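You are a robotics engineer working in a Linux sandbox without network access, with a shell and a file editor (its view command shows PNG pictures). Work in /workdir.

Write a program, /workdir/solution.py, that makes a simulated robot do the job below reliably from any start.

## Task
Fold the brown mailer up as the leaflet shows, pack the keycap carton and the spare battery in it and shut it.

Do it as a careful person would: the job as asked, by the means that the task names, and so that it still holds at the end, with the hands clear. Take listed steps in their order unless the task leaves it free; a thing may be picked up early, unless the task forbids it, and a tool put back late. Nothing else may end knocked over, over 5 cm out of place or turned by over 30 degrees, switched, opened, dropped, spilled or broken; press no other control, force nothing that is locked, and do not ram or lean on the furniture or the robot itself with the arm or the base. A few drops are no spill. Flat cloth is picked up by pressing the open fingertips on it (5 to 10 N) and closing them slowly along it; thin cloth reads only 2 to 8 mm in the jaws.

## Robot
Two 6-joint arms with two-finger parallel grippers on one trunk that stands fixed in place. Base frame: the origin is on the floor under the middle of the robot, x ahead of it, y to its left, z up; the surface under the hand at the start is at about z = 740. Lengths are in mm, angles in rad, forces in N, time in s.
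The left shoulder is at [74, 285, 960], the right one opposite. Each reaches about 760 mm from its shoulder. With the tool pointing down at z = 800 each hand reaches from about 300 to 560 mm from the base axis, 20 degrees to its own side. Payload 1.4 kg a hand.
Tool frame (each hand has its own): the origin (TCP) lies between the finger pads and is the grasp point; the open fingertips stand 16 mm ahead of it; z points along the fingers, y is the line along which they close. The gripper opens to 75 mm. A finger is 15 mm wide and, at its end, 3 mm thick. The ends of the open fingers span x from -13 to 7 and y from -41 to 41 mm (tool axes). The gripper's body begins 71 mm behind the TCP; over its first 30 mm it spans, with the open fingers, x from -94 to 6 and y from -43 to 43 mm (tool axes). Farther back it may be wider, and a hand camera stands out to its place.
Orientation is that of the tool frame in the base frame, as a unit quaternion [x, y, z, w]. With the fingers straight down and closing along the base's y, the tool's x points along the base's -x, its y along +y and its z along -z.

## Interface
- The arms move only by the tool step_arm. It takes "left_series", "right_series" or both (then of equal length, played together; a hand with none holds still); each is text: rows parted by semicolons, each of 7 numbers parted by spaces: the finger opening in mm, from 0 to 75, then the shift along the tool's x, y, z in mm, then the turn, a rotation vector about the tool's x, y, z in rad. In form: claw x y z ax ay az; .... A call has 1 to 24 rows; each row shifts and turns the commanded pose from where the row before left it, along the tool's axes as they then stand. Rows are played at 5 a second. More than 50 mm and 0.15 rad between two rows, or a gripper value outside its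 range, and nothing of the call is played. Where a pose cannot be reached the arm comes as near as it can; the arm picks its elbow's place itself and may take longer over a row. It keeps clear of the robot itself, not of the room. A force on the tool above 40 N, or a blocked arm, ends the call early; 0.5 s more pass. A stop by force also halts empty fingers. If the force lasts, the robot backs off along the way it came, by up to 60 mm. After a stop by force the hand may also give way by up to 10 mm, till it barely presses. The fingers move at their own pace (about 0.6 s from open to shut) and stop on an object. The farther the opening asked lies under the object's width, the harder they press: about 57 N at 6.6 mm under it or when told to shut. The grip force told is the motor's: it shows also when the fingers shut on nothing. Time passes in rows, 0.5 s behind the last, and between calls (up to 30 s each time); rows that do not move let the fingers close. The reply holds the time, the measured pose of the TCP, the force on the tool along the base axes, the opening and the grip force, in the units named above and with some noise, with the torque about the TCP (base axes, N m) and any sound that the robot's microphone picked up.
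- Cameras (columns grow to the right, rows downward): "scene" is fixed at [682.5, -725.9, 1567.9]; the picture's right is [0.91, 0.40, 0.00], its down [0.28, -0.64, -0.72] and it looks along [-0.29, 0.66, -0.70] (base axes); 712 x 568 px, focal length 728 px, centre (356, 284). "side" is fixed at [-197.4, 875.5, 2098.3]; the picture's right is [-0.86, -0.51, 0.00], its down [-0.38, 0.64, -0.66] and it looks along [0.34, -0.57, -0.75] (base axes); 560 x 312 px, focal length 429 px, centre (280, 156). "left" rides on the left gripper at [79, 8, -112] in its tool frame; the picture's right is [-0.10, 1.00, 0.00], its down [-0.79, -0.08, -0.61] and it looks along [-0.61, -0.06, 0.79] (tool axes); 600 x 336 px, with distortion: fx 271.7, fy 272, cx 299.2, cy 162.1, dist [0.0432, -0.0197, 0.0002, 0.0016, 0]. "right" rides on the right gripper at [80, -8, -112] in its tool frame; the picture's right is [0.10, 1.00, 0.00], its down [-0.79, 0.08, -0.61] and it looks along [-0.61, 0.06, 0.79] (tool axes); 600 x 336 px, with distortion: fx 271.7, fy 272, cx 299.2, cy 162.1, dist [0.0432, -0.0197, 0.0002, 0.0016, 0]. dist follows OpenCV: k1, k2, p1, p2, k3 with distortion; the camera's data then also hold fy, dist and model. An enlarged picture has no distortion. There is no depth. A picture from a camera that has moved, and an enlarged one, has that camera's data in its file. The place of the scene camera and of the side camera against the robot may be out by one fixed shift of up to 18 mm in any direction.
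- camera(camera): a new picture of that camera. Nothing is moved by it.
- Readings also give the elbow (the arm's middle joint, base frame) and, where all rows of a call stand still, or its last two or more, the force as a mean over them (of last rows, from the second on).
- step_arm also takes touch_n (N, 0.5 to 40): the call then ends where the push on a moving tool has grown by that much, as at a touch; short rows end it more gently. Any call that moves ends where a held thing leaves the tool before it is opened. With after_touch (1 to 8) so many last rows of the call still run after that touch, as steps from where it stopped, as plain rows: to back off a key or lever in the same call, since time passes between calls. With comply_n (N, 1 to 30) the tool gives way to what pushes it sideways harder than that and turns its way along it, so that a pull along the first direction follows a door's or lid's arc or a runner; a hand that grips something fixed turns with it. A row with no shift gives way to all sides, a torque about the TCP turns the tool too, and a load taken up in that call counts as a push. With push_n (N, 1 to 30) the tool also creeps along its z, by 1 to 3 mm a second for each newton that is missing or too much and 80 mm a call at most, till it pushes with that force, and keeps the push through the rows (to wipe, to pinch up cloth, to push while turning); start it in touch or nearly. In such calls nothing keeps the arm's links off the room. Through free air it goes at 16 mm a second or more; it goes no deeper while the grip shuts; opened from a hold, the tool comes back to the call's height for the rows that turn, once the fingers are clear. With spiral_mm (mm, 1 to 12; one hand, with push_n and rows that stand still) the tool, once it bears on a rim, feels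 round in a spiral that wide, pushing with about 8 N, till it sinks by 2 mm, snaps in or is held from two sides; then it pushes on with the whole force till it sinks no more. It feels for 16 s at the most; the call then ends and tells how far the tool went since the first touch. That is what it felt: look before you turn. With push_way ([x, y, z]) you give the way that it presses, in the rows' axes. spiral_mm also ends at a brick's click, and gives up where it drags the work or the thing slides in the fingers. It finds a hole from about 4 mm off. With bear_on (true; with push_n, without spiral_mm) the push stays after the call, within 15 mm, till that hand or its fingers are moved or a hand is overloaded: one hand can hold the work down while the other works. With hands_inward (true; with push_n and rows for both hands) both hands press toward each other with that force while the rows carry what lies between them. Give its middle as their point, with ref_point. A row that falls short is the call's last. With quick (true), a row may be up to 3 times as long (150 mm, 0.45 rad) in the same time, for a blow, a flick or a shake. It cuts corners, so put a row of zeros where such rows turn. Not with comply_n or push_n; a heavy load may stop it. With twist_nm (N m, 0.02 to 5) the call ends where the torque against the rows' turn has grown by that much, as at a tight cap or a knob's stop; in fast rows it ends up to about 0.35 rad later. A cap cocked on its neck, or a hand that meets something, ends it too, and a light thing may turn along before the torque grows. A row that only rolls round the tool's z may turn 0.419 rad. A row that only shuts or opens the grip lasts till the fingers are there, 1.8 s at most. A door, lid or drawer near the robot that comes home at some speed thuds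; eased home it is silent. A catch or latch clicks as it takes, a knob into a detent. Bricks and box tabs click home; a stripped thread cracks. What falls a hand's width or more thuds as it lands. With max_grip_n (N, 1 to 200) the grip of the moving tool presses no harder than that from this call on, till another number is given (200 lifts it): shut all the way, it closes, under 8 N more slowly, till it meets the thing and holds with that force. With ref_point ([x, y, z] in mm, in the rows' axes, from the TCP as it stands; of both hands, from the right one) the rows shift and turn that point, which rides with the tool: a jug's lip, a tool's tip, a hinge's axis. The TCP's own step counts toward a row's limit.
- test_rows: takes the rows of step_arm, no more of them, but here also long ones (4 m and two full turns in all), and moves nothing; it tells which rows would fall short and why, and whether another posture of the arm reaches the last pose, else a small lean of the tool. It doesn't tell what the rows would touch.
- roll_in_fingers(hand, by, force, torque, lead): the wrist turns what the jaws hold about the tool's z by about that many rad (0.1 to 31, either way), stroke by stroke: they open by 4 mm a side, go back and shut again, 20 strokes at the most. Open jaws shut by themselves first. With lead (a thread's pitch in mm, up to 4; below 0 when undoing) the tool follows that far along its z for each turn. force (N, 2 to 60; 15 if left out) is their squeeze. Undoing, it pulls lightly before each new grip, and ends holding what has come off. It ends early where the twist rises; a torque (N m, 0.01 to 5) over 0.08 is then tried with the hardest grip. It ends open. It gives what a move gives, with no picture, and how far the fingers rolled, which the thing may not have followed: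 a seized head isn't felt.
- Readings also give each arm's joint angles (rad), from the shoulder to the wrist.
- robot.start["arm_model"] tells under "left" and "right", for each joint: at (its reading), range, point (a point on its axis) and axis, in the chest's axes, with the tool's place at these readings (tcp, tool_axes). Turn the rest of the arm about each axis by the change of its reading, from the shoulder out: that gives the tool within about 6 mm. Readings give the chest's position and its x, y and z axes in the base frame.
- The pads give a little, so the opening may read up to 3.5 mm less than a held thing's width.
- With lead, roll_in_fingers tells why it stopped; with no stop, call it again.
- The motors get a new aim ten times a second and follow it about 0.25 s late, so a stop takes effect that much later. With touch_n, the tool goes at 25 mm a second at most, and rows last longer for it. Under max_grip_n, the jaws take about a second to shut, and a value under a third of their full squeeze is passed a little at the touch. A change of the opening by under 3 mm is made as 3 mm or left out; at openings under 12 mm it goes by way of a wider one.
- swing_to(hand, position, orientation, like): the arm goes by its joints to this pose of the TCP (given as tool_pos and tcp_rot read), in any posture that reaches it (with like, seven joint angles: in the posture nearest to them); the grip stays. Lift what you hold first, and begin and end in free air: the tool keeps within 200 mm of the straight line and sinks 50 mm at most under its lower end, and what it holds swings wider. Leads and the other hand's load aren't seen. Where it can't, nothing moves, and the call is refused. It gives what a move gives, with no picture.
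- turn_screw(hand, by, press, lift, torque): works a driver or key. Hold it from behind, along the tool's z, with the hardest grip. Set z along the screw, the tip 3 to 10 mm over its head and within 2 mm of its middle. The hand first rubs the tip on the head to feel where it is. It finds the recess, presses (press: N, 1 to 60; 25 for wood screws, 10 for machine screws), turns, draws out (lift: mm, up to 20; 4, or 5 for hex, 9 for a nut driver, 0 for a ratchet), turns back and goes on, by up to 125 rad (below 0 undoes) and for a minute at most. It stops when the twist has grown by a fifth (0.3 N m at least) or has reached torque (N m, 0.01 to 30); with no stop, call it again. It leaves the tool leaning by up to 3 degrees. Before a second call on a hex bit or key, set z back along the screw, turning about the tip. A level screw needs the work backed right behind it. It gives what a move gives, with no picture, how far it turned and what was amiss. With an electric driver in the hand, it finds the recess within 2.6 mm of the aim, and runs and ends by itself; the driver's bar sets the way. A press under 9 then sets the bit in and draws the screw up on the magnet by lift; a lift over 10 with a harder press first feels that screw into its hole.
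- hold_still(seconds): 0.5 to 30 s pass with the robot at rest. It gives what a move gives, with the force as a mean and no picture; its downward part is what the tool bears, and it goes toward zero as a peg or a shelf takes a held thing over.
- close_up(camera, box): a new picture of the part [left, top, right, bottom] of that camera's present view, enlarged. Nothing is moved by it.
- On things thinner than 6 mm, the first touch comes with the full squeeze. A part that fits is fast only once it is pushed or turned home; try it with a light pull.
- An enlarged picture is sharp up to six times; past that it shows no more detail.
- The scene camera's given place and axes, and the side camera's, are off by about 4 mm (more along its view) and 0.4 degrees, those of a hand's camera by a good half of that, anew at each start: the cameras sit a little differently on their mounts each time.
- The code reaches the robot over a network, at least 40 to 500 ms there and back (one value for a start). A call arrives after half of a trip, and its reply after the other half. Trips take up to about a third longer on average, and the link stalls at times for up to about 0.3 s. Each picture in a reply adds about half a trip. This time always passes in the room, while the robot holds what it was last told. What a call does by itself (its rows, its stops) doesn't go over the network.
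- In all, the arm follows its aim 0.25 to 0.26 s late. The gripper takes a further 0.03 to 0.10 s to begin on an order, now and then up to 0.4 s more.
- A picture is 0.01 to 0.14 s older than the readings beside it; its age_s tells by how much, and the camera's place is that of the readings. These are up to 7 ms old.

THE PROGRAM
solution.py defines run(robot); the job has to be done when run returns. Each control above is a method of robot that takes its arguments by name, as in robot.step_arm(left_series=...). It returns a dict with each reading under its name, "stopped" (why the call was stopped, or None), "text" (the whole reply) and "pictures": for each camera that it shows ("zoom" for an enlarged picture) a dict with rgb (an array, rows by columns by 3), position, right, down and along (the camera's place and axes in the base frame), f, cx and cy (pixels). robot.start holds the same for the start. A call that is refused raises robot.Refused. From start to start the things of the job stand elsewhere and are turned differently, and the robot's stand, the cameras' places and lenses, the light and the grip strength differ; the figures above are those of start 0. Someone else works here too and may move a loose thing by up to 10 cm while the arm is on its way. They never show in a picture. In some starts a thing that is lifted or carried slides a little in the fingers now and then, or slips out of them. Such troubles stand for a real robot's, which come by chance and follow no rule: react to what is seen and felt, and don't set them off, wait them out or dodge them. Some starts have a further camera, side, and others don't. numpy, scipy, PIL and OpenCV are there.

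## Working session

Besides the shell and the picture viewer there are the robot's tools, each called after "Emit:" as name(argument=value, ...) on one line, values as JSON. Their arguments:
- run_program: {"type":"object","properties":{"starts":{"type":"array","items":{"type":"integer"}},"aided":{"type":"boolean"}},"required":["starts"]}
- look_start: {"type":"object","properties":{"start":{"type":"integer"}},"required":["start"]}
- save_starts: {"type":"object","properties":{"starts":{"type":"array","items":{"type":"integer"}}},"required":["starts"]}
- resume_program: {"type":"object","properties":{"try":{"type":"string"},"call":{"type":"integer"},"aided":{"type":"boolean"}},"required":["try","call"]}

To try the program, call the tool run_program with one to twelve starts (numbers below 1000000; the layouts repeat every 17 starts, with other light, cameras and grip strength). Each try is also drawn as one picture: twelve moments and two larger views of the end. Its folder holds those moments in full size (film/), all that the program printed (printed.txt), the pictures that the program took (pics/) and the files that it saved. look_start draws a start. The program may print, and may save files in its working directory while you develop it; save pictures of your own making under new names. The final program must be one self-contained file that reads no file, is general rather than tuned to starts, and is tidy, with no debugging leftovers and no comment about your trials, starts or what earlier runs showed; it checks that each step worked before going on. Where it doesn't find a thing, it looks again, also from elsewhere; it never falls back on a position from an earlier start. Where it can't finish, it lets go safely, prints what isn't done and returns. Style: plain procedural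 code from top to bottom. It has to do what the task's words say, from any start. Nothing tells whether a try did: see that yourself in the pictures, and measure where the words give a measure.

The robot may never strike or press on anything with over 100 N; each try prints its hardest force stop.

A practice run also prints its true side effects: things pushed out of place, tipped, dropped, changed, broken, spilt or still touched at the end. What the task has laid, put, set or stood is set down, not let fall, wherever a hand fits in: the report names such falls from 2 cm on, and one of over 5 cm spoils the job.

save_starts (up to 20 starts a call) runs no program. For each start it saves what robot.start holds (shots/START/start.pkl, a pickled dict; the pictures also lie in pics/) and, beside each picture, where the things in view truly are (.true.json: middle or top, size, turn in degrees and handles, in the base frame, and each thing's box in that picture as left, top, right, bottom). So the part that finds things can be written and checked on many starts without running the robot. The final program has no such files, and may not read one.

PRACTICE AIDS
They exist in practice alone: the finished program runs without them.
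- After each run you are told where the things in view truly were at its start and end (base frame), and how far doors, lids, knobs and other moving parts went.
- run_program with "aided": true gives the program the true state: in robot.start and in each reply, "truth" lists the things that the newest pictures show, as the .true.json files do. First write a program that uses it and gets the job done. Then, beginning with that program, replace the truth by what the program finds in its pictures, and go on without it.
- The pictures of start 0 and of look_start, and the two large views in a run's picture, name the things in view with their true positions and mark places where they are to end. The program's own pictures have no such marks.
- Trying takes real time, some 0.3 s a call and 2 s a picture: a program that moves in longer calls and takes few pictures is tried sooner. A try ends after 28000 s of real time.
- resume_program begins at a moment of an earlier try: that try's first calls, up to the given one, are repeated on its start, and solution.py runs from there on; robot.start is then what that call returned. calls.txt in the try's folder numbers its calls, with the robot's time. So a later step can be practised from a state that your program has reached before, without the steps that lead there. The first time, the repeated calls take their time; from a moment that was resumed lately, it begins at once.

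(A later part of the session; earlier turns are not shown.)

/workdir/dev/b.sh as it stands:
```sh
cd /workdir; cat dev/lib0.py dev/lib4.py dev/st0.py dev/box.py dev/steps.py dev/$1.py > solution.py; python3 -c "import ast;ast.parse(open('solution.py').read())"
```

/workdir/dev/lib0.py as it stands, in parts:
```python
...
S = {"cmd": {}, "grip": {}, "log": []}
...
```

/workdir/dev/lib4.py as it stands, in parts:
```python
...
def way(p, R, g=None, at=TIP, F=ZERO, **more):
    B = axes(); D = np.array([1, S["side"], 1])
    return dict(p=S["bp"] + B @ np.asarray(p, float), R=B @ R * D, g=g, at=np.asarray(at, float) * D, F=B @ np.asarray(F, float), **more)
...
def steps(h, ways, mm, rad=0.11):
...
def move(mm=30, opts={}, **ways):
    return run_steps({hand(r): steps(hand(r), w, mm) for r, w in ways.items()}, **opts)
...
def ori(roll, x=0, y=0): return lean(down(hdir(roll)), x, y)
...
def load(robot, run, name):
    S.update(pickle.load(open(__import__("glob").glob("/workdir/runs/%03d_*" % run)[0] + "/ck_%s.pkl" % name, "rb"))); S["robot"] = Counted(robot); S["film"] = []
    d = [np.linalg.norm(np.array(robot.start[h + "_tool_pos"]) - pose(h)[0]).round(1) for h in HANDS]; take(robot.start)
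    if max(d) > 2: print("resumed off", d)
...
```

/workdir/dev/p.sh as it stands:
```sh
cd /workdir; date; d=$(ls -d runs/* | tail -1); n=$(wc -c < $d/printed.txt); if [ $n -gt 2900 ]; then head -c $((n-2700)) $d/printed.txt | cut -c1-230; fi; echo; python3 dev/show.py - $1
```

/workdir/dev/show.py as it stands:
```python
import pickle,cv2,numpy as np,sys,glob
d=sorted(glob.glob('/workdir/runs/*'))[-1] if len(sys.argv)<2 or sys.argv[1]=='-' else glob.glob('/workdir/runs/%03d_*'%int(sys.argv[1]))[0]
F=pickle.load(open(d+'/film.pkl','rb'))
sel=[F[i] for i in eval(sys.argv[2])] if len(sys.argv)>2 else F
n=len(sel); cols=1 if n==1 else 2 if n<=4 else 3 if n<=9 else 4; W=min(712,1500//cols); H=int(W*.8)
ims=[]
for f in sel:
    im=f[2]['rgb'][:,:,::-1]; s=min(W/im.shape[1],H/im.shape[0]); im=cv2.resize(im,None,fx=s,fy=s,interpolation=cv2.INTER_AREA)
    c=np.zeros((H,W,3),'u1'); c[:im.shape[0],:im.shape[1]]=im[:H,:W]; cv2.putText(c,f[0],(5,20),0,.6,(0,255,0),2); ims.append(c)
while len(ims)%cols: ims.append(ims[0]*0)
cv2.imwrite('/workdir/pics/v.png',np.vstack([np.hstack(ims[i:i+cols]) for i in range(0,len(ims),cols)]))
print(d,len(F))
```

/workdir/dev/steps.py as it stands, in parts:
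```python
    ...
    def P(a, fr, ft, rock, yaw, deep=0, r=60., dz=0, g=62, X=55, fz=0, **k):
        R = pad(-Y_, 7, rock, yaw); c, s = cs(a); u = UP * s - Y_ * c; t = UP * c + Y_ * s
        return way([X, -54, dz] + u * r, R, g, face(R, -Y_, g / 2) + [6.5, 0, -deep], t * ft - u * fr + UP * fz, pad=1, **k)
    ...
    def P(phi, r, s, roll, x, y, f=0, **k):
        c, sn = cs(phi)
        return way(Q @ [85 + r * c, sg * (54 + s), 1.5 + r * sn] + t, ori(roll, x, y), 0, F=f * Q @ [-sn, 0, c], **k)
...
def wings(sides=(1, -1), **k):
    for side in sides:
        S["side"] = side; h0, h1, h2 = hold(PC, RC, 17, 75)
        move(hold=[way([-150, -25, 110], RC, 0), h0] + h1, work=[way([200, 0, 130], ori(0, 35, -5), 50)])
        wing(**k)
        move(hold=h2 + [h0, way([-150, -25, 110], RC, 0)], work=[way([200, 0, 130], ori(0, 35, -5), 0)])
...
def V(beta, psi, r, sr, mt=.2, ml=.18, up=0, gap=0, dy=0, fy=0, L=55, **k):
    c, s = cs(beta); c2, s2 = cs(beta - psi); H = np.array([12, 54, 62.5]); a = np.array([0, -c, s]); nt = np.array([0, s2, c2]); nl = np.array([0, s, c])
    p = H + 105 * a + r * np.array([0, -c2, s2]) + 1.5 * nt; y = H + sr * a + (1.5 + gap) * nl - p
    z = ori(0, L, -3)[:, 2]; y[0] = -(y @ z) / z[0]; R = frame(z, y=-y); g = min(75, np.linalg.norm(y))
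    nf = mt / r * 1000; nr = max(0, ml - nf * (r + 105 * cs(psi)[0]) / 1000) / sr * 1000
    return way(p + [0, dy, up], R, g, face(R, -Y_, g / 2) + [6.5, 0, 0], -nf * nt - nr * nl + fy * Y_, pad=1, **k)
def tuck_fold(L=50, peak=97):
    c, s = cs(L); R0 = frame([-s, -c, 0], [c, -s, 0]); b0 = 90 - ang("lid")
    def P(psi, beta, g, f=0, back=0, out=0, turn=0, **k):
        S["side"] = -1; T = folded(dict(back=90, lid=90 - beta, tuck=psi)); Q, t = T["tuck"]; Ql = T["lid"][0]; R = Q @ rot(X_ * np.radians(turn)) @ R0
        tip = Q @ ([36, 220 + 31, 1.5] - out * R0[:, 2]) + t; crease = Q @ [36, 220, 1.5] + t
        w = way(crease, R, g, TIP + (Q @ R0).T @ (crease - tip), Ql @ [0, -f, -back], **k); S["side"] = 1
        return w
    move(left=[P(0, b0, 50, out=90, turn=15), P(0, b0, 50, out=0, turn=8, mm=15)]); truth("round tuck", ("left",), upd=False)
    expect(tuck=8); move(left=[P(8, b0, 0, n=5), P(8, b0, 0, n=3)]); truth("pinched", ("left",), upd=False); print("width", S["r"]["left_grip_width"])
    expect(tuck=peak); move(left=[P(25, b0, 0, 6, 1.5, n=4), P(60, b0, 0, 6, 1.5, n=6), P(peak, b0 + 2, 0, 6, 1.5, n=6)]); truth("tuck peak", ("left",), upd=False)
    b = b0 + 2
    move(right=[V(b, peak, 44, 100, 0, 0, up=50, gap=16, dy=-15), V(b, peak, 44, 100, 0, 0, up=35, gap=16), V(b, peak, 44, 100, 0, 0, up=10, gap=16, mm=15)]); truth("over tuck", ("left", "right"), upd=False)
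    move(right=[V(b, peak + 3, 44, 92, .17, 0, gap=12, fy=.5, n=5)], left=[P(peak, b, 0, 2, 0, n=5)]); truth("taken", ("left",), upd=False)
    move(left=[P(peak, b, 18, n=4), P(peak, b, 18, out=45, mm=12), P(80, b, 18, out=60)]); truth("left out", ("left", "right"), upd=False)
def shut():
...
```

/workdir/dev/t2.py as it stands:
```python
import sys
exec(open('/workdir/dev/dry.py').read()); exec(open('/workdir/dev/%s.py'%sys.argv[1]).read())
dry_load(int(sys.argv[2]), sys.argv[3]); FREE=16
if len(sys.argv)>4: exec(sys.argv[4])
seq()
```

Emit:
resume_program(try="061_start0", call=328, aided=true)

```text
start 0: the program ran to its end; ended at 607 s after 48 calls; force stops 0; side effects: none; picture: runs/065_start0/film.png
truly, at the start (base frame, mm): brown mailer middle [357.0, -96.0, 741.0], turned -88.0 degrees; keycap carton middle [335.0, -398.0, 748.0], turned -5.0 degrees; brown mailer inside top [361.0, -96.0, 743.0], turned -88.0 degrees; spare battery middle [322.0, 237.0, 749.0], turned -27.0 degrees; brown mailer left front ear middle [271.0, 10.0, 741.0], turned to -0.0 degrees (shut 90.0, open 0.0); brown mailer left outer wall middle [354.0, 23.0, 741.0], turned to -0.0 degrees (shut 90.0, open 0.0); brown mailer left wall top middle [353.0, 56.0, 741.0], turned to 0.0 degrees (shut 90.0, open 0.0); brown mailer left inner wall middle [352.0, 90.0, 741.0], turned to 0.0 degrees (shut 90.0, open 0.0); brown mailer front wall middle [273.0, -99.0, 741.0], turned to 0.0 degrees (shut 90.0, open 0.0); brown mailer left back ear middle [437.0, 15.0, 741.0], turned to 0.0 degrees (shut 90.0, open 0.0); brown mailer back wall middle [442.0, -94.0, 741.0], turned to -0.0 degrees (shut 90.0, open 0.0); brown mailer right front ear middle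 [277.0, -207.0, 741.0], turned to -0.0 degrees (shut 90.0, open 0.0); brown mailer left lid wing middle [522.0, 8.0, 741.0], turned to 0.0 degrees (shut 90.0, open 0.0); brown mailer right outer wall middle [360.0, -215.0, 741.0], turned to -0.0 degrees (shut 90.0, open 0.0); brown mailer lid middle [524.0, -92.0, 741.0], turned to -0.0 degrees (shut 90.0, open 0.0); brown mailer right back ear middle [443.0, -203.0, 741.0], turned to 0.0 degrees (shut 90.0, open 0.0)
truly, at the end (base frame, mm): brown mailer middle [331.0, 29.0, 741.0], turned -102.0 degrees; keycap carton middle [330.0, -1.0, 751.0], turned 77.0 degrees; brown mailer right lid wing middle [338.0, -53.0, 852.0], turned to 85.8 degrees (shut 90.0, open 0.0); brown mailer tuck flap middle [344.0, 26.0, 913.0], turned to 68.7 degrees (shut 90.0, open 0.0); brown mailer lid middle [376.0, 19.0, 855.0], turned to 6.0 degrees (shut 90.0, open 0.0); brown mailer right wall top middle [313.0, -54.0, 803.0], turned to 88.8 degrees (shut 90.0, open 0.0); brown mailer left lid wing middle [372.0, 102.0, 852.0], turned to 82.0 degrees (shut 90.0, open 0.0); brown mailer left wall top middle [349.0, 112.0, 803.0], turned to 82.2 degrees (shut 90.0, open 0.0); brown mailer right inner wall middle [314.0, -51.0, 773.0], turned to 90.6 degrees (shut 90.0, open 0.0); brown mailer right outer wall middle [313.0, -58.0, 772.0], turned to 89.6 degrees (shut 90.0, open 0.0); brown mailer right front ear middle [284.0, -48.0, 770.0], turned to 89.5 degrees (shut 90.0, open 0.0); brown mailer left outer wall middle [350.0, 115.0, 772.0], turned to 89.6 degrees (shut 90.0, open 0.0); brown mailer back wall middle [383.0, 18.0, 772.0], turned to 91.2 degrees (shut 90.0, open 0.0); brown mailer front wall middle [279.0,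 40.0, 772.0], turned to 90.3 degrees (shut 90.0, open 0.0); mailer leaflet middle [756.0, -99.0, 873.0], turned -86.0 degrees
truly, parts that move: brown mailer left front ear turns from 90 (shut) to 0 (open) degrees: -0 at the start, -0 to 89.5 on the way, 89.5 at the end; brown mailer left outer wall turns from 90 (shut) to 0 (open) degrees: -0 at the start, -0 to 89.6 on the way, 89.6 at the end; brown mailer left wall top turns from 90 (shut) to 0 (open) degrees: 0 at the start, 0 to 82.2 on the way, 82.2 at the end; brown mailer left inner wall turns from 90 (shut) to 0 (open) degrees: 0 at the start, 0 to 97.1 on the way, 97 at the end; brown mailer front wall turns from 90 (shut) to 0 (open) degrees: 0 at the start, 0 to 90.4 on the way, 90.3 at the end; brown mailer left back ear turns from 90 (shut) to 0 (open) degrees: 0 at the start, 0 to 89.5 on the way, 89.5 at the end; brown mailer back wall turns from 90 (shut) to 0 (open) degrees: -0 at the start, -0 to 91.3 on the way, 91.2 at the end; brown mailer right front ear turns from 90 (shut) to 0 (open) degrees: -0 at the start, -0 to 89.5 on the way, 89.5 at the end
[round tuck t=552 #332] box [0 0 0] +0 wingL=84 | H -35 99 190 (-0 -0 0 |10|) W 152 -12 169 (-0.5 0.2 -0.7)
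[pinched t=555 #334] box [0 1 0] +0 tuck=8 | H -34 99 190 (-0 -0 0 |2|) W 152 -12 170 (-0.4 0.1 -0.6)
width 2.1
[tuck peak t=559 #336] box [0 1 0] +0 lid=-23 tuck=98 | H -36 64 165 (-1 -3 -6 |7|) W 152 -12 170 (-0.5 0.1 -0.7)
[over tuck t=561 #339] box [0 1 0] +0  | H -36 64 165 (-1 -3 -6 |8|) W 19 81 177 (-0.0 -0.0 0.2)
[taken t=563 #341] box [0 1 0] +0  | H -36 65 167 (-1 -3 -2 |3|) W 22 83 162 (-0.3 -0.6 -3.6)
[left out t=566 #344] box [0 1 0] +0 wingL=80 lid=-16 tuck=95 | H -81 36 196 (-2 -3 1 |3|) W 22 83 160 (-0.4 -0.5 -3.9)
[116 t=568 #347] box [0 1 0] +0 lid=-11 tuck=112 | H -81 36 196 (-3 -3 2 |3|) W 23 74 152 (-1.0 -0.2 -5.4)
[down t=572 #350] box [0 1 0] +0 lid=10 | H -199 -10 118 (-1 -0 2 |3|) W 14 14 153 (-0.6 0.3 -4.2)
[down t=573 #352] box [0 1 0] +0 lid=23 tuck=107 | H -199 -10 118 (-1 -0 2 |4|) W 14 -9 140 (0.4 0.2 -3.8)
[down t=575 #354] box [0 0 0] +0 tuck=118 | H -199 -10 118 (-1 -1 2 |4|) W 15 -20 121 (0.3 -0.8 -3.5)
[down t=577 #356] box [0 0 0] +0 lid=18 tuck=121 | H -199 -9 118 (-1 -1 2 |3|) W 16 -22 100 (0.4 -1.6 -3.2)
[down t=579 #358] box [-12   0   0] +0 lid=21 tuck=115 | H -200 -9 118 (-1 -1 2 |3|) W 18 -23 85 (-1.3 -1.2 -4.4)
[down t=581 #360] box [-18   2   0] +1 wingL=81 lid=23 tuck=98 | H -200 -9 118 (-1 -1 2 |4|) W 17 -24 78 (-2.0 -1.2 -6.0)
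[shut t=582 #362] box [-21  -7   0] +1 lid=21 tuck=74 | H -200 -9 119 (-1 -0 2 |3|) W 14 34 88 (-1.1 -3.0 -7.3)
[shut t=584 #364] box [-21  -8   0] +0 lid=23 tuck=69 | H -200 -9 119 (-1 -0 2 |2|) W 13 33 88 (-1.6 -2.3 -7.5)
[shut t=586 #366] box [-25 -18   0] +0 lid=25 | H -200 -9 119 (-1 -0 2 |3|) W 11 21 86 (-1.5 -2.3 -8.8)
[shut t=587 #368] box [-25 -18   0] +0  | H -200 -9 119 (-1 -0 2 |3|) W 11 20 85 (-1.4 -2.1 -12.2)
[free t=596 #372] box [-32 -50   0] -12 lid=6 | H -172 6 119 (-0 -0 1 |3|) W 40 11 144 (0.4 -0.2 0.6)
[end t=606 #376] box [0 0 0] +0  | H -173 7 119 (-0 -0 1 |2|) W 40 11 145 (0.3 -0.2 0.4)
```

```bash
cd /workdir && python3 - <<'EOF'
s=open('dev/steps.py').read()
s=s.replace("def tuck_fold(L=50, peak=97)","def tuck_fold(L=48, peak=97)")
s=s.replace("def P(psi, beta, g, f=0, back=0, out=0, turn=0, **k):","def P(psi, beta, g, f=0, back=0, out=0, turn=0, r=33, **k):")
s=s.replace("tip = Q @ ([36, 220 + 31, 1.5] - out * R0[:, 2]) + t; crease = Q @ [36, 220, 1.5] + t","tip = Q @ ([27, 220 + r, 1.5] - out * R0[:, 2]) + t; crease = Q @ [27, 220, 1.5] + t")
s=s.replace("P(peak, b, 18, out=45, mm=12), P(80, b, 18, out=60)","P(peak, b, 18, r=65, out=12, mm=12), P(85, b, 18, r=70, out=40)")
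s=s.replace("H = np.array([12, 54, 62.5])","H = np.array([18, 54, 62.5])")
open('dev/steps.py','w').write(s)
EOF
cat > dev/e27.py <<'EOF'
def seq(**k):
    S["ang"]["lid"] = -18.6
    wings()
    S["side"] = 1; S["ang"].update(lid=-20)
    move(hold=[way([-150, -10, 170], ori(180, -40, -10), 50)], work=[way([200, 0, 200], ori(0, 40, -10), 50)])
    tuck_fold(**k)
    shut()
def main(robot):
    load(robot, 59, 283); seq()
EOF
python3 dev/t2.py e27 59 283 | grep -v '^\[' | sed -n 24,36p; sh dev/b.sh e27
```

```text
  line 210 rows 11 l-lim0.13(j3)      
  line 211 rows 8       l:tuck 0@4
width 43.3
  line 212 rows 16    dq10.1/14.8l   l:tuck -1@15 l:wingL 9@15
  line 214 rows 10  gap39@9     
  line 215 rows 5  gap35@4 CMD44@4    l:tuck -1@0 r:tuck 6@4 r:lid 7@4 l:wingL 9@0
  line 216 rows 10 l-lim0.23(j3) gap35@2 CMD41@2    l:tuck 0@0 l:wingL 8@2
  line 218 rows 2       r:lid -1@1 r:tuck -0@1 r:wingR 3@1
  line 219 rows 9       
  line 221 rows 3       r:lid -1@0 r:tuck -1@2 r:wingR -1@0
  line 221 rows 3       r:tuck -1@0 r:wingR -1@0 r:lid 8@0
  line 221 rows 4       r:tuck -1@3 r:wingR -0@3
  line 221 rows 3       r:tuck -1@0 r:wingR -1@0
```

Emit:
resume_program(try="059_start0", call=283, aided=true)

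```text
start 0: the program ran to its end; ended at 606 s after 93 calls; force stops 0; side effects: none; picture: runs/066_start0/film.png
truly, at the start (base frame, mm): brown mailer middle [357.0, -96.0, 741.0], turned -88.0 degrees; keycap carton middle [335.0, -398.0, 748.0], turned -5.0 degrees; brown mailer inside top [361.0, -96.0, 743.0], turned -88.0 degrees; spare battery middle [322.0, 237.0, 749.0], turned -27.0 degrees; brown mailer left front ear middle [271.0, 10.0, 741.0], turned to -0.0 degrees (shut 90.0, open 0.0); brown mailer left outer wall middle [354.0, 23.0, 741.0], turned to -0.0 degrees (shut 90.0, open 0.0); brown mailer left wall top middle [353.0, 56.0, 741.0], turned to 0.0 degrees (shut 90.0, open 0.0); brown mailer left inner wall middle [352.0, 90.0, 741.0], turned to 0.0 degrees (shut 90.0, open 0.0); brown mailer front wall middle [273.0, -99.0, 741.0], turned to 0.0 degrees (shut 90.0, open 0.0); brown mailer left back ear middle [437.0, 15.0, 741.0], turned to 0.0 degrees (shut 90.0, open 0.0); brown mailer back wall middle [442.0, -94.0, 741.0], turned to -0.0 degrees (shut 90.0, open 0.0); brown mailer right front ear middle [277.0, -207.0, 741.0], turned to -0.0 degrees (shut 90.0, open 0.0); brown mailer left lid wing middle [522.0, 8.0, 741.0], turned to 0.0 degrees (shut 90.0, open 0.0); brown mailer right outer wall middle [360.0, -215.0, 741.0], turned to -0.0 degrees (shut 90.0, open 0.0); brown mailer lid middle [524.0, -92.0, 741.0], turned to -0.0 degrees (shut 90.0, open 0.0); brown mailer right back ear middle [443.0, -203.0, 741.0], turned to 0.0 degrees (shut 90.0, open 0.0)
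truly, at the end (base frame, mm): brown mailer middle [367.0, -6.0, 741.0], turned -92.0 degrees; keycap carton middle [369.0, -35.0, 751.0], turned 87.0 degrees; spare battery middle [373.0, 42.0, 752.0], turned -2.0 degrees; brown mailer lid middle [367.0, -6.0, 800.0], turned to 91.3 degrees (shut 90.0, open 0.0); brown mailer right wall top middle [363.0, -91.0, 803.0], turned to 88.8 degrees (shut 90.0, open 0.0); brown mailer front wall middle [312.0, -4.0, 772.0], turned to 89.2 degrees (shut 90.0, open 0.0); brown mailer tuck flap middle [315.0, -4.0, 771.0], turned to 88.3 degrees (shut 90.0, open 0.0); brown mailer right lid wing middle [365.0, -84.0, 778.0], turned to 89.0 degrees (shut 90.0, open 0.0); brown mailer right inner wall middle [363.0, -87.0, 773.0], turned to 90.5 degrees (shut 90.0, open 0.0); brown mailer left wall top middle [370.0, 79.0, 803.0], turned to 82.2 degrees (shut 90.0, open 0.0); brown mailer right outer wall middle [363.0, -95.0, 772.0], turned to 89.5 degrees (shut 90.0, open 0.0); brown mailer back wall middle [420.0, -8.0, 772.0], turned to 91.2 degrees (shut 90.0, open 0.0); brown mailer left lid wing middle [371.0, 71.0, 778.0], turned to 89.0 degrees (shut 90.0, open 0.0); brown mailer left outer wall middle [371.0, 82.0, 772.0], turned to 89.6 degrees (shut 90.0, open 0.0); brown mailer left inner wall middle [370.0, 75.0, 773.0], turned to 97.0 degrees (shut 90.0, open 0.0); mailer leaflet middle [756.0, -99.0, 873.0], turned -86.0 degrees
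truly, parts that move: brown mailer left front ear turns from 90 (shut) to 0 (open) degrees: -0 at the start, -0 to 89.5 on the way, 89.5 at the end; brown mailer left outer wall turns from 90 (shut) to 0 (open) degrees: -0 at the start, -0 to 89.6 on the way, 89.6 at the end; brown mailer left wall top turns from 90 (shut) to 0 (open) degrees: 0 at the start, 0 to 82.2 on the way, 82.2 at the end; brown mailer left inner wall turns from 90 (shut) to 0 (open) degrees: 0 at the start, 0 to 97.1 on the way, 97 at the end; brown mailer front wall turns from 90 (shut) to 0 (open) degrees: 0 at the start, 0 to 90.5 on the way, 89.2 at the end; brown mailer left back ear turns from 90 (shut) to 0 (open) degrees: 0 at the start, 0 to 89.5 on the way, 89.5 at the end; brown mailer back wall turns from 90 (shut) to 0 (open) degrees: -0 at the start, -0 to 91.3 on the way, 91.2 at the end; brown mailer right front ear turns from 90 (shut) to 0 (open) degrees: -0 at the start, -0 to 89.5 on the way, 89.5 at the end
56 | H -5 -12 22 (4 2 -20 |16|) W 109 58 98 (-0.7 -1.7 2.8)
[wing 90 t=532 #318] box [0 0 0] +0 wingL=103 | H -5 -13 22 (4 1 -20 |22|) W 77 55 111 (-0.4 -0.1 0.9)
[wing 120 t=534 #320] box [0 0 0] +0 wingL=127 lid=-23 | H -5 -13 21 (4 1 -20 |19|) W 55 60 116 (-0.4 0.6 0.1)
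[wing peak t=536 #323] box [0 0 0] +0 wingL=151 lid=-22 | H -7 -12 21 (2 1 -19 |22|) W 24 70 115 (-0.8 0.4 0.5)
[wing rest t=544 #328] box [0 0 0] +0 wingL=86 | H -8 -11 20 (1 1 -19 |21|) W 172 67 148 (1.2 -1.0 1.1)
[round tuck t=552 #332] box [0 0 0] +0  | H -26 98 195 (-0 -0 0 |10|) W 201 -3 199 (-0.4 0.4 -0.4)
[pinched t=555 #334] box [0 2 0] +0 lid=-19 tuck=7 | H -24 98 194 (-1 -0 0 |2|) W 201 -2 200 (-0.4 0.4 -0.5)
width 2.1
[tuck peak t=559 #336] box [0 1 0] +0 lid=-23 tuck=98 | H -26 61 166 (-1 -3 -6 |8|) W 201 -2 200 (-0.5 0.4 -0.6)
[over tuck t=562 #339] box [0 1 0] +0  | H -26 61 166 (-1 -2 -7 |8|) W 25 85 177 (-0.8 0.3 -0.2)
[taken t=564 #341] box [0 1 0] +0  | H -26 62 168 (-1 -2 -2 |3|) W 27 83 161 (-0.2 -0.5 -3.6)
[left out t=567 #344] box [0 1 0] +0 lid=-14 tuck=92 | H -57 8 202 (-2 -3 0 |3|) W 27 83 161 (-0.1 -0.5 -3.6)
[116 t=568 #347] box [0 1 0] +0 lid=-10 tuck=105 | H -57 8 202 (-2 -3 0 |3|) W 28 75 155 (-1.2 0.3 -5.1)
[down t=572 #350] box [0 1 0] +0 lid=11 | H -200 -10 117 (-1 -1 2 |3|) W 19 14 155 (-0.2 0.1 -4.3)
[down t=574 #352] box [0 1 0] +0 lid=25 tuck=101 | H -200 -10 117 (-1 -1 2 |4|) W 20 -11 141 (-0.4 1.1 -3.8)
[down t=575 #354] box [0 1 0] +0 lid=36 | H -200 -9 118 (-1 -1 2 |4|) W 19 -29 123 (0.1 0.8 -4.3)
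[down t=577 #356] box [0 2 0] +1 wingL=88 lid=49 tuck=103 | H -201 -9 118 (-1 -1 1 |4|) W 20 -38 101 (-0.2 0.8 -4.5)
[down t=578 #358] box [0 2 0] +1 lid=60 tuck=108 | H -201 -9 118 (-0 -1 1 |4|) W 20 -41 81 (0.9 0.9 -3.3)
[down t=580 #360] box [0 3 0] +1 lid=65 tuck=106 | H -201 -9 118 (-0 -1 1 |3|) W 20 -44 70 (0.3 0.6 -3.9)
[shut t=582 #362] box [ 0 -5  0] +0 front=90 lid=68 tuck=104 | H -201 -9 118 (-0 -1 1 |4|) W 15 18 74 (0.1 -1.9 -5.0)
[shut t=583 #364] box [ 0 -5  0] +0 lid=71 tuck=103 | H -201 -9 118 (-0 -0 1 |4|) W 15 16 74 (0.0 -1.8 -4.3)
[shut t=585 #366] box [  1 -13   0] -2 lid=89 tuck=91 | H -201 -9 118 (-0 -0 1 |2|) W 18 -5 64 (-0.2 -1.2 -5.2)
[shut t=586 #368] box [  2 -14   0] -2 lid=91 tuck=88 | H -201 -8 118 (-0 -0 1 |3|) W 21 -9 60 (-0.2 -1.3 -8.2)
[free t=595 #372] box [  2 -14   0] -2  | H -203 -1 118 (-0 -0 1 |3|) W 8 -34 144 (0.4 -0.2 0.3)
[end t=606 #376] box [0 0 0] +0  | H -203 -1 118 (-0 -0 0 |2|) W 7 -33 145 (0.4 -0.1 0.3)
```

```bash
cd /workdir && sh dev/p.sh "[-14,-12,-11,-10,-9,-7,-5,-3,-1]"
```

```text
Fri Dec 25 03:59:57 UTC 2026
[behind wing t=494 #286] box [0 0 0] +0  | H -10 -10 18 (1 -0 -18 |21|) W 135 107 84 (-0.2 0.2 -0.0)
[wing 18 t=496 #289] box [0 0 0] +0 back=91 lid=-15 wingR=26 | H -5 -8 21 (4 2 -18 |18|) W 124 71 91 (-2.1 -1.0 1.1)
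[wing 35 t=498 #291] box [0 0 0] +0 wingR=44 | H -4 -8 21 (4 1 -18 |16|) W 117 61 97 (-1.0 -1.5 1.6)
[wing 55 t=499 #293] box [0 0 0] +0 wingR=53 | H -5 -9 20 (4 1 -18 |17|) W 111 58 102 (-2.7 -0.5 1.3)
[wing 90 t=501 #295] box [0 0 0] +0 lid=-19 wingR=97 | H -5 -10 20 (3 -1 -17 |21|) W 80 54 112 (-1.6 -0.1 -0.2)
[wing 120 t=502 #297] box [0 0 0] +0 lid=-23 wingR=122 | H -5 -10 20 (3 -1 -17 |20|) W 57 58 118 (-1.3 0.9 -0.3)
[wing peak t=505 #300] box [0 0 0] +0 lid=-20 wingR=154 | H -7 -8 19 (2 -0 -17 |21|) W 27 68 116 (-1.5 0.1 -0.2)
[wing rest t=513 #305] box [0 0 0] +0 wingR=88 | H -9 -8 18 (0 -1 -16 |20|) W 174 63 149 (0.0 -0.3 0.5)
[behind wing t=524 #309] box [0 0 0] +0  | H -11 -14 19 (1 1 -20 |22|) W 132 107 83 (1.0 -0.5 0.4)
[wing 18 t=526 #312] box [0 0 0] +0 wingL=27 |

/workdir/runs/066_start0 47
```

View /workdir/pics/v.png

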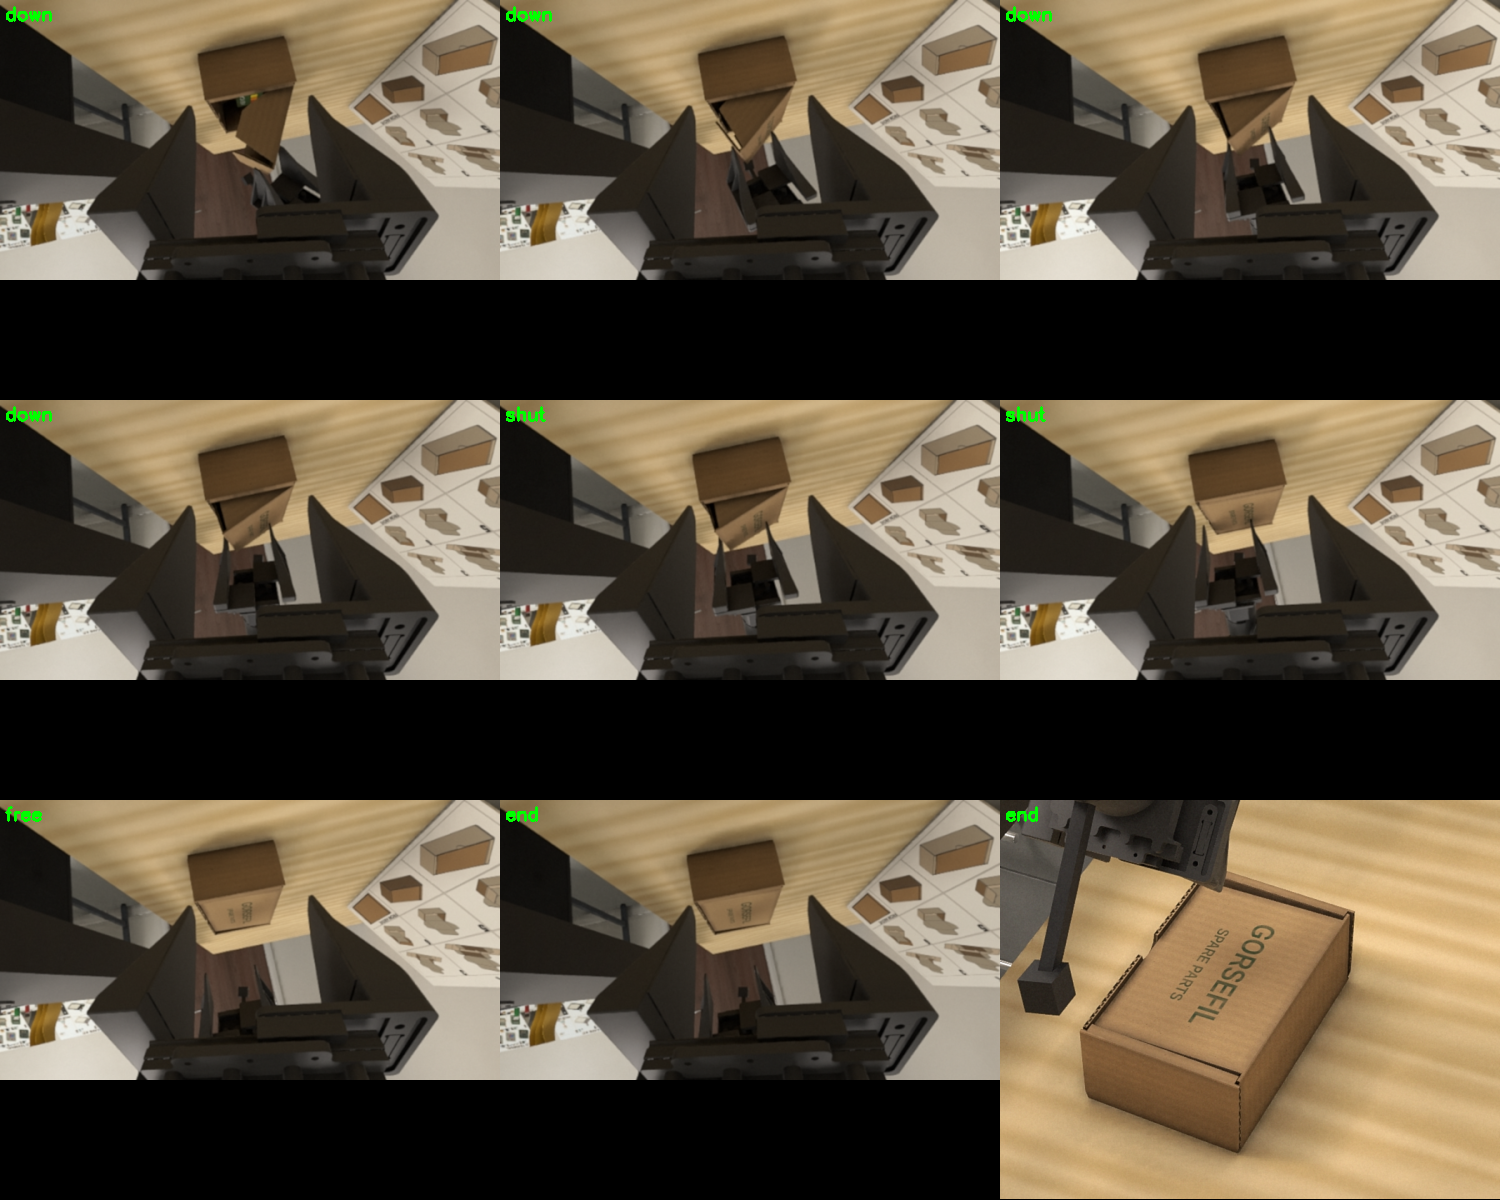

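```bash
cd /workdir && cp dev/steps.py dev/steps_truth.py && cat dev/vis0.py dev/a4.py dev/a5.py
```

```text
import cv2
from scipy.ndimage import map_coordinates
HALF = [(0,-103.6),(5.5,-105),(9.3,-109),(10.8,-114.7),(86,-114.7),(86,-112.9),(109.8,-111.4),(135,-97),(135,-60.4),(131.8,-57),(131.8,-55.4),
        (150.3,-55.4),(150.5,-51.6),(215.3,-48.4),(215.3,-38),(218,-36),(218,-21),(215.3,-19),(215.3,19),(218,21),(218,36),(215.3,38),(215.3,48.4),(150.5,51.6),(150.3,55.4),
        (131.8,55.4),(131.8,57),(135,60.4),(135,97),(109.8,111.4),(86,112.9),(86,116),(78,116),(78,118),(86,119.5),(94,123.5),(102,130),(110,138.5),(120,150.5),(129,162.3),(129,195.2),(78.2,213.3),(77.8,220.3),
        (73,220.3),(73,252),(71.3,261),(66.5,268.5),(59,273.5),(50,275.3),(0,275.3)]
OUT = np.array(HALF + [(-x, y) for x, y in HALF[-2:0:-1]], float)
def outline_samples(step=5):
    P, N = [], []
    for a, b in zip(OUT, np.roll(OUT, -1, 0)):
        L = np.linalg.norm(b - a)
        if L < 6: continue
        n = max(1, int(L / step)); t = (b - a) / L
        for k in range(n): P.append([*(a + (b - a) * (k + .5) / n), 3]); N.append([t[1], -t[0], 0])
    return np.array(P), np.array(N)
def lookup(img, uv):
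    sh = uv.shape[:-1]; m = uv.reshape(1, -1, 2).astype("f4")
    if m.shape[1] > 30000: 
        k = (-m.shape[1]) % 1000; m = np.concatenate([m, m[:, :k]], 1).reshape(-1, 1000, 2)
    o = cv2.remap(img, m[..., 0] - .5, m[..., 1] - .5, cv2.INTER_LINEAR, borderMode=cv2.BORDER_REPLICATE)
    return o.reshape(-1, *img.shape[2:])[:int(np.prod(sh))].reshape(*sh, *img.shape[2:])
exec(open('dev/lib0.py').read()); exec(open('dev/vis0.py').read())
from scipy.optimize import least_squares
from scipy.ndimage import gaussian_filter1d
s=pickle.load(open('shots/0/start.pkl','rb')); load_arms(s)
C=pickle.load(open('runs/006_start0/cal.pkl','rb'))
bp=np.array([357.2,-96.3,740]); bR=rot([0,0,np.radians(-88.3)])
P,N=outline_samples(4)
# slots and gaps: dark features
ex=[];en=[]
for sx in (-1,1):
  for sy in (-1,1):
    for y in (21,26,31,36): ex+=[[sx*79.6,sy*y,3],[sx*84.3,sy*y,3]]; en+=[[sx,0,0],[-sx,0,0]]
    ex+=[[sx*82,sy*17.2,3],[sx*82,sy*39.8,3]]; en+=[[0,sy,0],[0,-sy,0]]
P=np.r_[P,ex];N=np.r_[N,en]
Pw=P@bR.T+bp; Nw=N@bR.T
def moved(pic,x,c):
    R=rot(x[3:]); o=dict(pic); o['position']=c+R@(pic['position']-c)+x[:3]
    for k in ('right','down','along'): o[k]=R@pic[k]
    return o
ims=[];res=[]
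for h,qc,q,(p,R),pic in C:
    lg=np.log(pic['rgb'].astype('f4')+8); g=cv2.GaussianBlur(lg,(0,0),.7)
    feat=np.dstack([g.mean(2),6*(g[...,0]-g[...,1]),4*(g[...,1]-g[...,2])]).astype('f4')
    hand=cv2.morphologyEx((pic['rgb'].max(2)<85).astype('u1'),cv2.MORPH_OPEN,np.ones((7,7))); hand=cv2.dilate(hand,np.ones((9,9))).astype('f4')
    x=np.zeros(6); c=p+R[:,2]*16
    x[3:]=np.radians([1,-2.3,1.2] if h=='left' else [0,-.8,-1.4])
    for sg in (4,4,3,3,2,2,1.5,1,1,.7,.7):
        rng_=np.ceil(3*sg)
        pc=moved(pic,x,c); uv=project(pc,Pw); T=np.cross([0,0,1],Nw); t=project(pc,Pw+T)-uv; t/=np.linalg.norm(t,axis=1)[:,None]
        n=np.c_[t[:,1],-t[:,0]]; n*=np.sign(((project(pc,Pw+Nw)-uv)*n).sum(1))[:,None]
        d=Pw-pc['position']; cosang=(d@pc['along'])/np.linalg.norm(d,axis=1)
        ok=(cosang>.55)&(uv[:,0]>4)&(uv[:,0]<596)&(uv[:,1]>4)&(uv[:,1]<332)
        o=np.arange(-rng_-1,rng_+1.1,.5); pts=uv[:,None]+o[None,:,None]*n[:,None]
        pr=sum(lookup(feat,pts+k*t[:,None]) for k in (-2,0,2))/3; hm=lookup(hand,pts)
        dd=pr[:,4:]-pr[:,:-4]; oo=o[2:-2]
        face=((Nw*d).sum(1)<0)[:,None]
        sc=np.where(face,np.maximum(-dd[...,0],0),np.maximum(-dd[...,1]+.5*dd[...,0],0))
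        sc=sc*(hm[:,2:-2]<.1); sc=(sc/(sc.max(1,keepdims=True)+.05))**3
        w=sc*np.exp(-.5*(oo/sg)**2); W=w.sum(1); ok&=(hm[:,len(o)//2]<.1)
        off=(w*oo).sum(1)/(W+1e-9); wt=np.sqrt(W/(W+.3))
        tgt=uv+off[:,None]*n
        f=lambda x: np.r_[((project(moved(pic,x,c),Pw[ok])-tgt[ok])*n[ok]).sum(1)*wt[ok],x[:3]/20,x[3:]/.2]
        r=least_squares(f,x,loss='soft_l1',f_scale=sg/2,x_scale=[1,1,1,.005,.005,.005]); x=r.x
    cov=np.linalg.inv(r.jac.T@r.jac)*.5**2
    print(h,ok.sum(),'%.2f'%np.mean(wt[ok]),'tip err',x[:3],'sd',np.sqrt(np.diag(cov))[:3],'rot',np.degrees(x[3:]),'q',np.round(np.degrees(q)),np.degrees(qc-q))
    res.append((h,qc,q,p,R,x,cov))
pickle.dump(res,open('dev/cal0.pkl','wb'))
exec(open('dev/lib0.py').read())
from scipy.optimize import least_squares
np.set_printoptions(precision=2)
s=pickle.load(open('shots/0/start.pkl','rb')); load_arms(s)
res=pickle.load(open('dev/cal0.pkl','rb')); del res[19]
def grav(h,q):
    p,R,pts,axs=fk(h,q,True)
    ms=[(1,1.2,(pts[1]+pts[2])/2),(2,1.0,(pts[2]+pts[3])/2),(3,.4,pts[3]),(4,.4,pts[4]),(5,.7,pts[5]+R[:,2]*30)]
    return np.array([sum(m*9.81e-3*np.dot(axs[j],np.cross(c-pts[j],[0,0,-1])) for k,m,c in ms if k>=j) for j in range(6)])
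for name,use in (('offs',[0]),('offs+cam',[0,3]),('offs+sag+cam',[0,1,3]),('offs+sag+back+cam',[0,1,2,3]),('offs+back+cam',[0,2,3])):
    def pred(x,h,qc,q):
        k=HANDS.index(h); y=x[k*24:k*24+24].reshape(4,6)*np.array([[i in use] for i in range(4)])
        p0,R0=fk(h,q); p,R=fk(h,q+np.radians(y[0]+y[1]*grav(h,q)+y[2]*np.tanh(np.degrees(qc-q)/.2)))
        p=p+R@y[3,:3]; R=R@rot(np.radians(y[3,3:]))
        return np.r_[p+R[:,2]*16-p0-R0[:,2]*16+np.r_[x[48:50],0]+np.cross([0,0,np.radians(x[50])],p-[357,-96,0]),rotvec(R@R0.T)+[0,0,np.radians(x[50])]]
    def f(x):
        r=[(pred(x,h,qc,q)-e)/np.r_[.5,.5,.5,.002,.002,.002] for h,qc,q,p,R,e,cov in res]
        pr=np.r_[[2]*6,[.3]*6,[.3]*6,[2,2,2,.4,.4,.4]]
        return np.r_[np.concatenate(r),x[:48]/np.r_[pr,pr],x[48:]/.4]
    r=least_squares(f,np.zeros(51)); e=r.fun[:len(res)*6].reshape(-1,6)*np.r_[.5,.5,.5,[np.degrees(.002)]*3]
    print(name,'rms',e.std(0),'max',abs(e).max(0)); print(r.x[:24].reshape(4,6)[use]); print(r.x[24:48].reshape(4,6)[use],r.x[48:])
print(grav('left',res[0][2]),grav('left',res[2][2]))
```

```bash
cd /workdir && cat dev/vis1.py dev/a7.py; python3 - <<'EOF'
import cv2,numpy as np,pickle
ims=[]
for i in range(17):
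    s=pickle.load(open('/workdir/shots/%d/start.pkl'%i,'rb')); im=s['pictures']['scene']['rgb'][:,:,::-1].copy()
    im=cv2.resize(im,(300,240),interpolation=cv2.INTER_AREA); cv2.putText(im,"%d %s"%(i,'S' if 'side' in s['pictures'] else ''),(4,16),0,.55,(0,255,0),2); ims.append(im)
ims+= [ims[0]*0]*3
cv2.imwrite('/workdir/pics/v.png',np.vstack([np.hstack(ims[i:i+5]) for i in range(0,20,5)]))
EOF
```

```text
import cv2
from scipy.optimize import least_squares
SLOTS = [[(sx * x, sy * y) for x, y in ((79.6, 17.2), (84.3, 17.2), (84.3, 39.8), (79.6, 39.8))][::-sx * sy] for sx in (-1, 1) for sy in (-1, 1)]
def panel_table():
    """points along every panel's rim with their outward directions, and a 1 mm mask of its face"""
    table = {}
    for n, (parent, at, out, outline) in PANELS.items():
        creases = [PANELS[m][1:3] for m in PANELS if m == n and parent or PANELS[m][0] == n]
        P, N, C = [], [], []
        for ring in [outline] + (SLOTS if n == "base" else []):
            ring = np.array(ring, float)
            for a, b in zip(ring, np.roll(ring, -1, 0)):
                L = np.linalg.norm(b - a)
                if L < 4: continue
                t = (b - a) / L; k = max(1, int(L / 4))
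                crease = any(abs((a - c) @ o) + abs((b - c) @ o) < .5 for c, o in creases)
                for i in range(k): P.append([*(a + (b - a) * (i + .5) / k), 1.5]); N.append([t[1], -t[0], 0]); C.append(crease)
        mask = np.zeros((420, 460), "u1"); cv2.fillPoly(mask, [np.round((np.array(outline) + [230, 130]) * 8).astype("i4")], 1, shift=3)
        table[n] = (np.array(P), np.array(N, float), np.array(C), mask)
    return table
RIMS = panel_table()
def placed(box, angle):
    R = rot([0, 0, np.radians(box[2])]); p = np.array([box[0], box[1], 740.])
    return {n: (R @ Q, R @ t + p) for n, (Q, t) in folded(angle).items()}
def hidden(T, eye, P, margin=4.):
    out = np.zeros(len(P), bool); D = P - eye; L = np.linalg.norm(D, axis=1)
    for n, (Q, t) in T.items():
        e = Q.T @ (eye - t) - [0, 0, 1.5]; d = D @ Q
        s = -e[2] / np.where(abs(d[:, 2]) < 1e-6, 1e-6, d[:, 2]); u = np.clip(e[:2] + s[:, None] * d[:, :2] + [230.5, 130.5], 0, [459, 419]).astype(int)
        out |= (s > 0) & ((1 - s) * L > margin) & (abs(e[2] + d[:, 2]) > 1.6) & (RIMS[n][3][u[:, 1], u[:, 0]] > 0)
    return out
def rim_points(T, eye, names=None):
    """the card's cut edges that can be seen from eye: panel, flat point, flat direction along the edge, kind"""
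    ids, P, D, K = [], [], [], []
    for i, n in enumerate(PANELS):
        if names is not None and n not in names: continue
        p, nn, crease, _ = RIMS[n]; Q, t = T[n]; e = Q.T @ (eye - t); near = np.sign(e[2] - 1.5)
        facing = ((e - p) * nn).sum(1) > 0
        for side, use in ((near, ~crease), (-near, ~crease & facing)):
            ids += [i] * use.sum(); P.append(p[use] + [0, 0, 1.5 * side]); D.append(np.cross(UP, nn[use])); K.append((facing[use] * (1 if side == near else 2)))
    ids, P, D, K = np.array(ids), np.vstack(P), np.vstack(D), np.concatenate(K)
    ok = ~hidden(T, eye, to_world(T, ids, P))
    return ids[ok], P[ok], D[ok], K[ok]
def to_world(T, ids, P):
    Q = np.array([T[n][0] for n in PANELS]); t = np.array([T[n][1] for n in PANELS])
    return np.einsum("nij,nj->ni", Q[ids], P) + t[ids]
def lookup(img, uv):
    m = uv.reshape(-1, 2).astype("f4") - .5; n = len(m); m = np.vstack([m, np.zeros((-n % 500, 2), "f4")]).reshape(-1, 500, 2)
    o = cv2.remap(img, m[..., 0], m[..., 1], cv2.INTER_LINEAR, borderMode=cv2.BORDER_REPLICATE)
    return o.reshape(-1, *img.shape[2:])[:n].reshape(*uv.shape[:-1], *img.shape[2:])
def prepare(pic):
    rgb = pic["rgb"].astype("f4"); g = cv2.GaussianBlur(np.log(rgb + 8), (0, 0), .7)
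    pic["feat"] = np.dstack([g.mean(2), 6 * (g[..., 0] - g[..., 1]), 4 * (g[..., 1] - g[..., 2])]).astype("f4")
    dark = cv2.morphologyEx((rgb.max(2) < 85).astype("u1"), cv2.MORPH_OPEN, np.ones((7, 7)))
    pic["arm"] = cv2.dilate(dark, np.ones((9, 9))).astype("f4")
    return pic
def shifted(pic, x, about):
    R = rot(np.radians(x[3:])); o = dict(pic); o["position"] = about + R @ (pic["position"] - about) + x[:3]
    for k in ("right", "down", "along"): o[k] = R @ pic[k]
    return o
def in_view(pic, P, uv):
    d = P - pic["position"]; H, W = pic["rgb"].shape[:2]
    return (d @ pic["along"] > .55 * np.linalg.norm(d, axis=1)) & (uv[:, 0] > 4) & (uv[:, 0] < W - 4) & (uv[:, 1] > 4) & (uv[:, 1] < H - 4)
def match(pic, T, sg):
    """where the picture shows an edge near each of the model's, within about sg pixels"""
    ids, P, D, K = rim_points(T, pic["position"]); W = to_world(T, ids, P); uv = project(pic, W)
    ok = in_view(pic, W, uv); ok[ok] = lookup(pic["arm"], uv[ok]) < .1
    ids, P, D, K, uv = ids[ok], P[ok], D[ok], K[ok], uv[ok]
    t = project(pic, to_world(T, ids, P + D)) - uv; t /= np.linalg.norm(t, axis=1)[:, None] + 1e-9; n = np.c_[t[:, 1], -t[:, 0]]
    o = np.arange(-np.ceil(3 * sg) - 1, np.ceil(3 * sg) + 1.1, .5); pts = uv[:, None] + o[None, :, None] * n[:, None]
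    pr = sum(lookup(pic["feat"], pts + k * t[:, None]) for k in (-2, 0, 2)) / 3
    sc = np.linalg.norm(pr[:, 4:] - pr[:, :-4], axis=2) * (lookup(pic["arm"], pts[:, 2:-2]) < .1); o = o[2:-2]
    sc = np.minimum(sc, .5) ** 2; sc = (sc / (sc.max(1, keepdims=True) + .01)) ** 1.5
    w = sc * np.exp(-.5 * (o / sg) ** 2); tot = w.sum(1)
    return ids, P, n, uv + ((w * o).sum(1) / (tot + 1e-9))[:, None] * n, np.sqrt(tot / (tot + .3))
def draw(pic, T, scale=2):
    im = cv2.resize(np.ascontiguousarray(pic["rgb"][:, :, ::-1]), None, fx=scale, fy=scale, interpolation=cv2.INTER_CUBIC)
    ids, P, D, K = rim_points(T, pic["position"]); W = to_world(T, ids, P); uv = project(pic, W); ok = in_view(pic, W, uv)
    for (u, v), k in zip(uv[ok], K[ok]): cv2.circle(im, (int(u * scale), int(v * scale)), 1, [(0, 255, 0), (255, 0, 0), (0, 0, 255)][k], -1)
    return im
import sys,glob
for f in ('lib0','lib4','st0','box','vis1'): exec(open('/workdir/dev/%s.py'%f).read())
load_arms(ARM0); np.set_printoptions(precision=2)
off={h:np.radians(OFF0[k]) for k,h in enumerate(HANDS)}
def truth_state(tr):
    T={t['name']:t for t in tr}; b=T.get('brown mailer')
    return (np.r_[b['centre'][:2],b['yaw']]+BIAS if b else None), {NAMES.get(n[13:],n):t['now'] for n,t in T.items() if 'now' in t}
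def corrected(pic,h,st):
    q,ps,g=st[h]; q=ik(h,*ps,q)[0]; p,R=fk(h,q+off[h]); Q=R@ps[1].T; o=dict(pic)
    o['position']=p+Q@(np.array(pic['position'])-ps[0])
    for k in ('right','down','along'): o[k]=Q@np.array(pic[k])
    return prepare(o),p,R
if __name__=='__main__':
  ims=[]
  for tag,c,pic,tr,st in pickle.load(open(glob.glob('runs/%03d_*'%int(sys.argv[1]))[0]+'/film.pkl','rb')):
    if c not in HANDS: continue
    box,ang=truth_state(tr); pic,p,R=corrected(pic,c,st); T=placed(box,ang); tip=p+R@[6,31,16] ; x=np.zeros(6)
    for sg in (5,4,4,3,3,2,2,1.5,1,1,.7,.7):
        ids,P,n,tgt,w=match(shifted(pic,x,tip),T,sg); W=to_world(T,ids,P)
        r=least_squares(lambda x:np.r_[((project(shifted(pic,x,tip),W)-tgt)*n).sum(1)*w,x[:3]/20,x[3:]/10],x,loss='soft_l1',f_scale=sg/2); x=r.x
    B=rot([0,0,np.radians(box[2])])
    print(tag,len(w),'%.2f'%w.mean(),'dtip',B.T@x[:3],'rot',B.T@x[3:],'sd',np.sqrt(np.diag(np.linalg.inv(r.jac.T@r.jac)))[:3]*.5,'tip',B.T@(tip+x[:3]-[box[0],box[1],740]))
    ims.append(draw(shifted(pic,x,tip),T))
  cv2.imwrite('pics/v.png',np.vstack([ims[int(i)] for i in sys.argv[2:]]))
```

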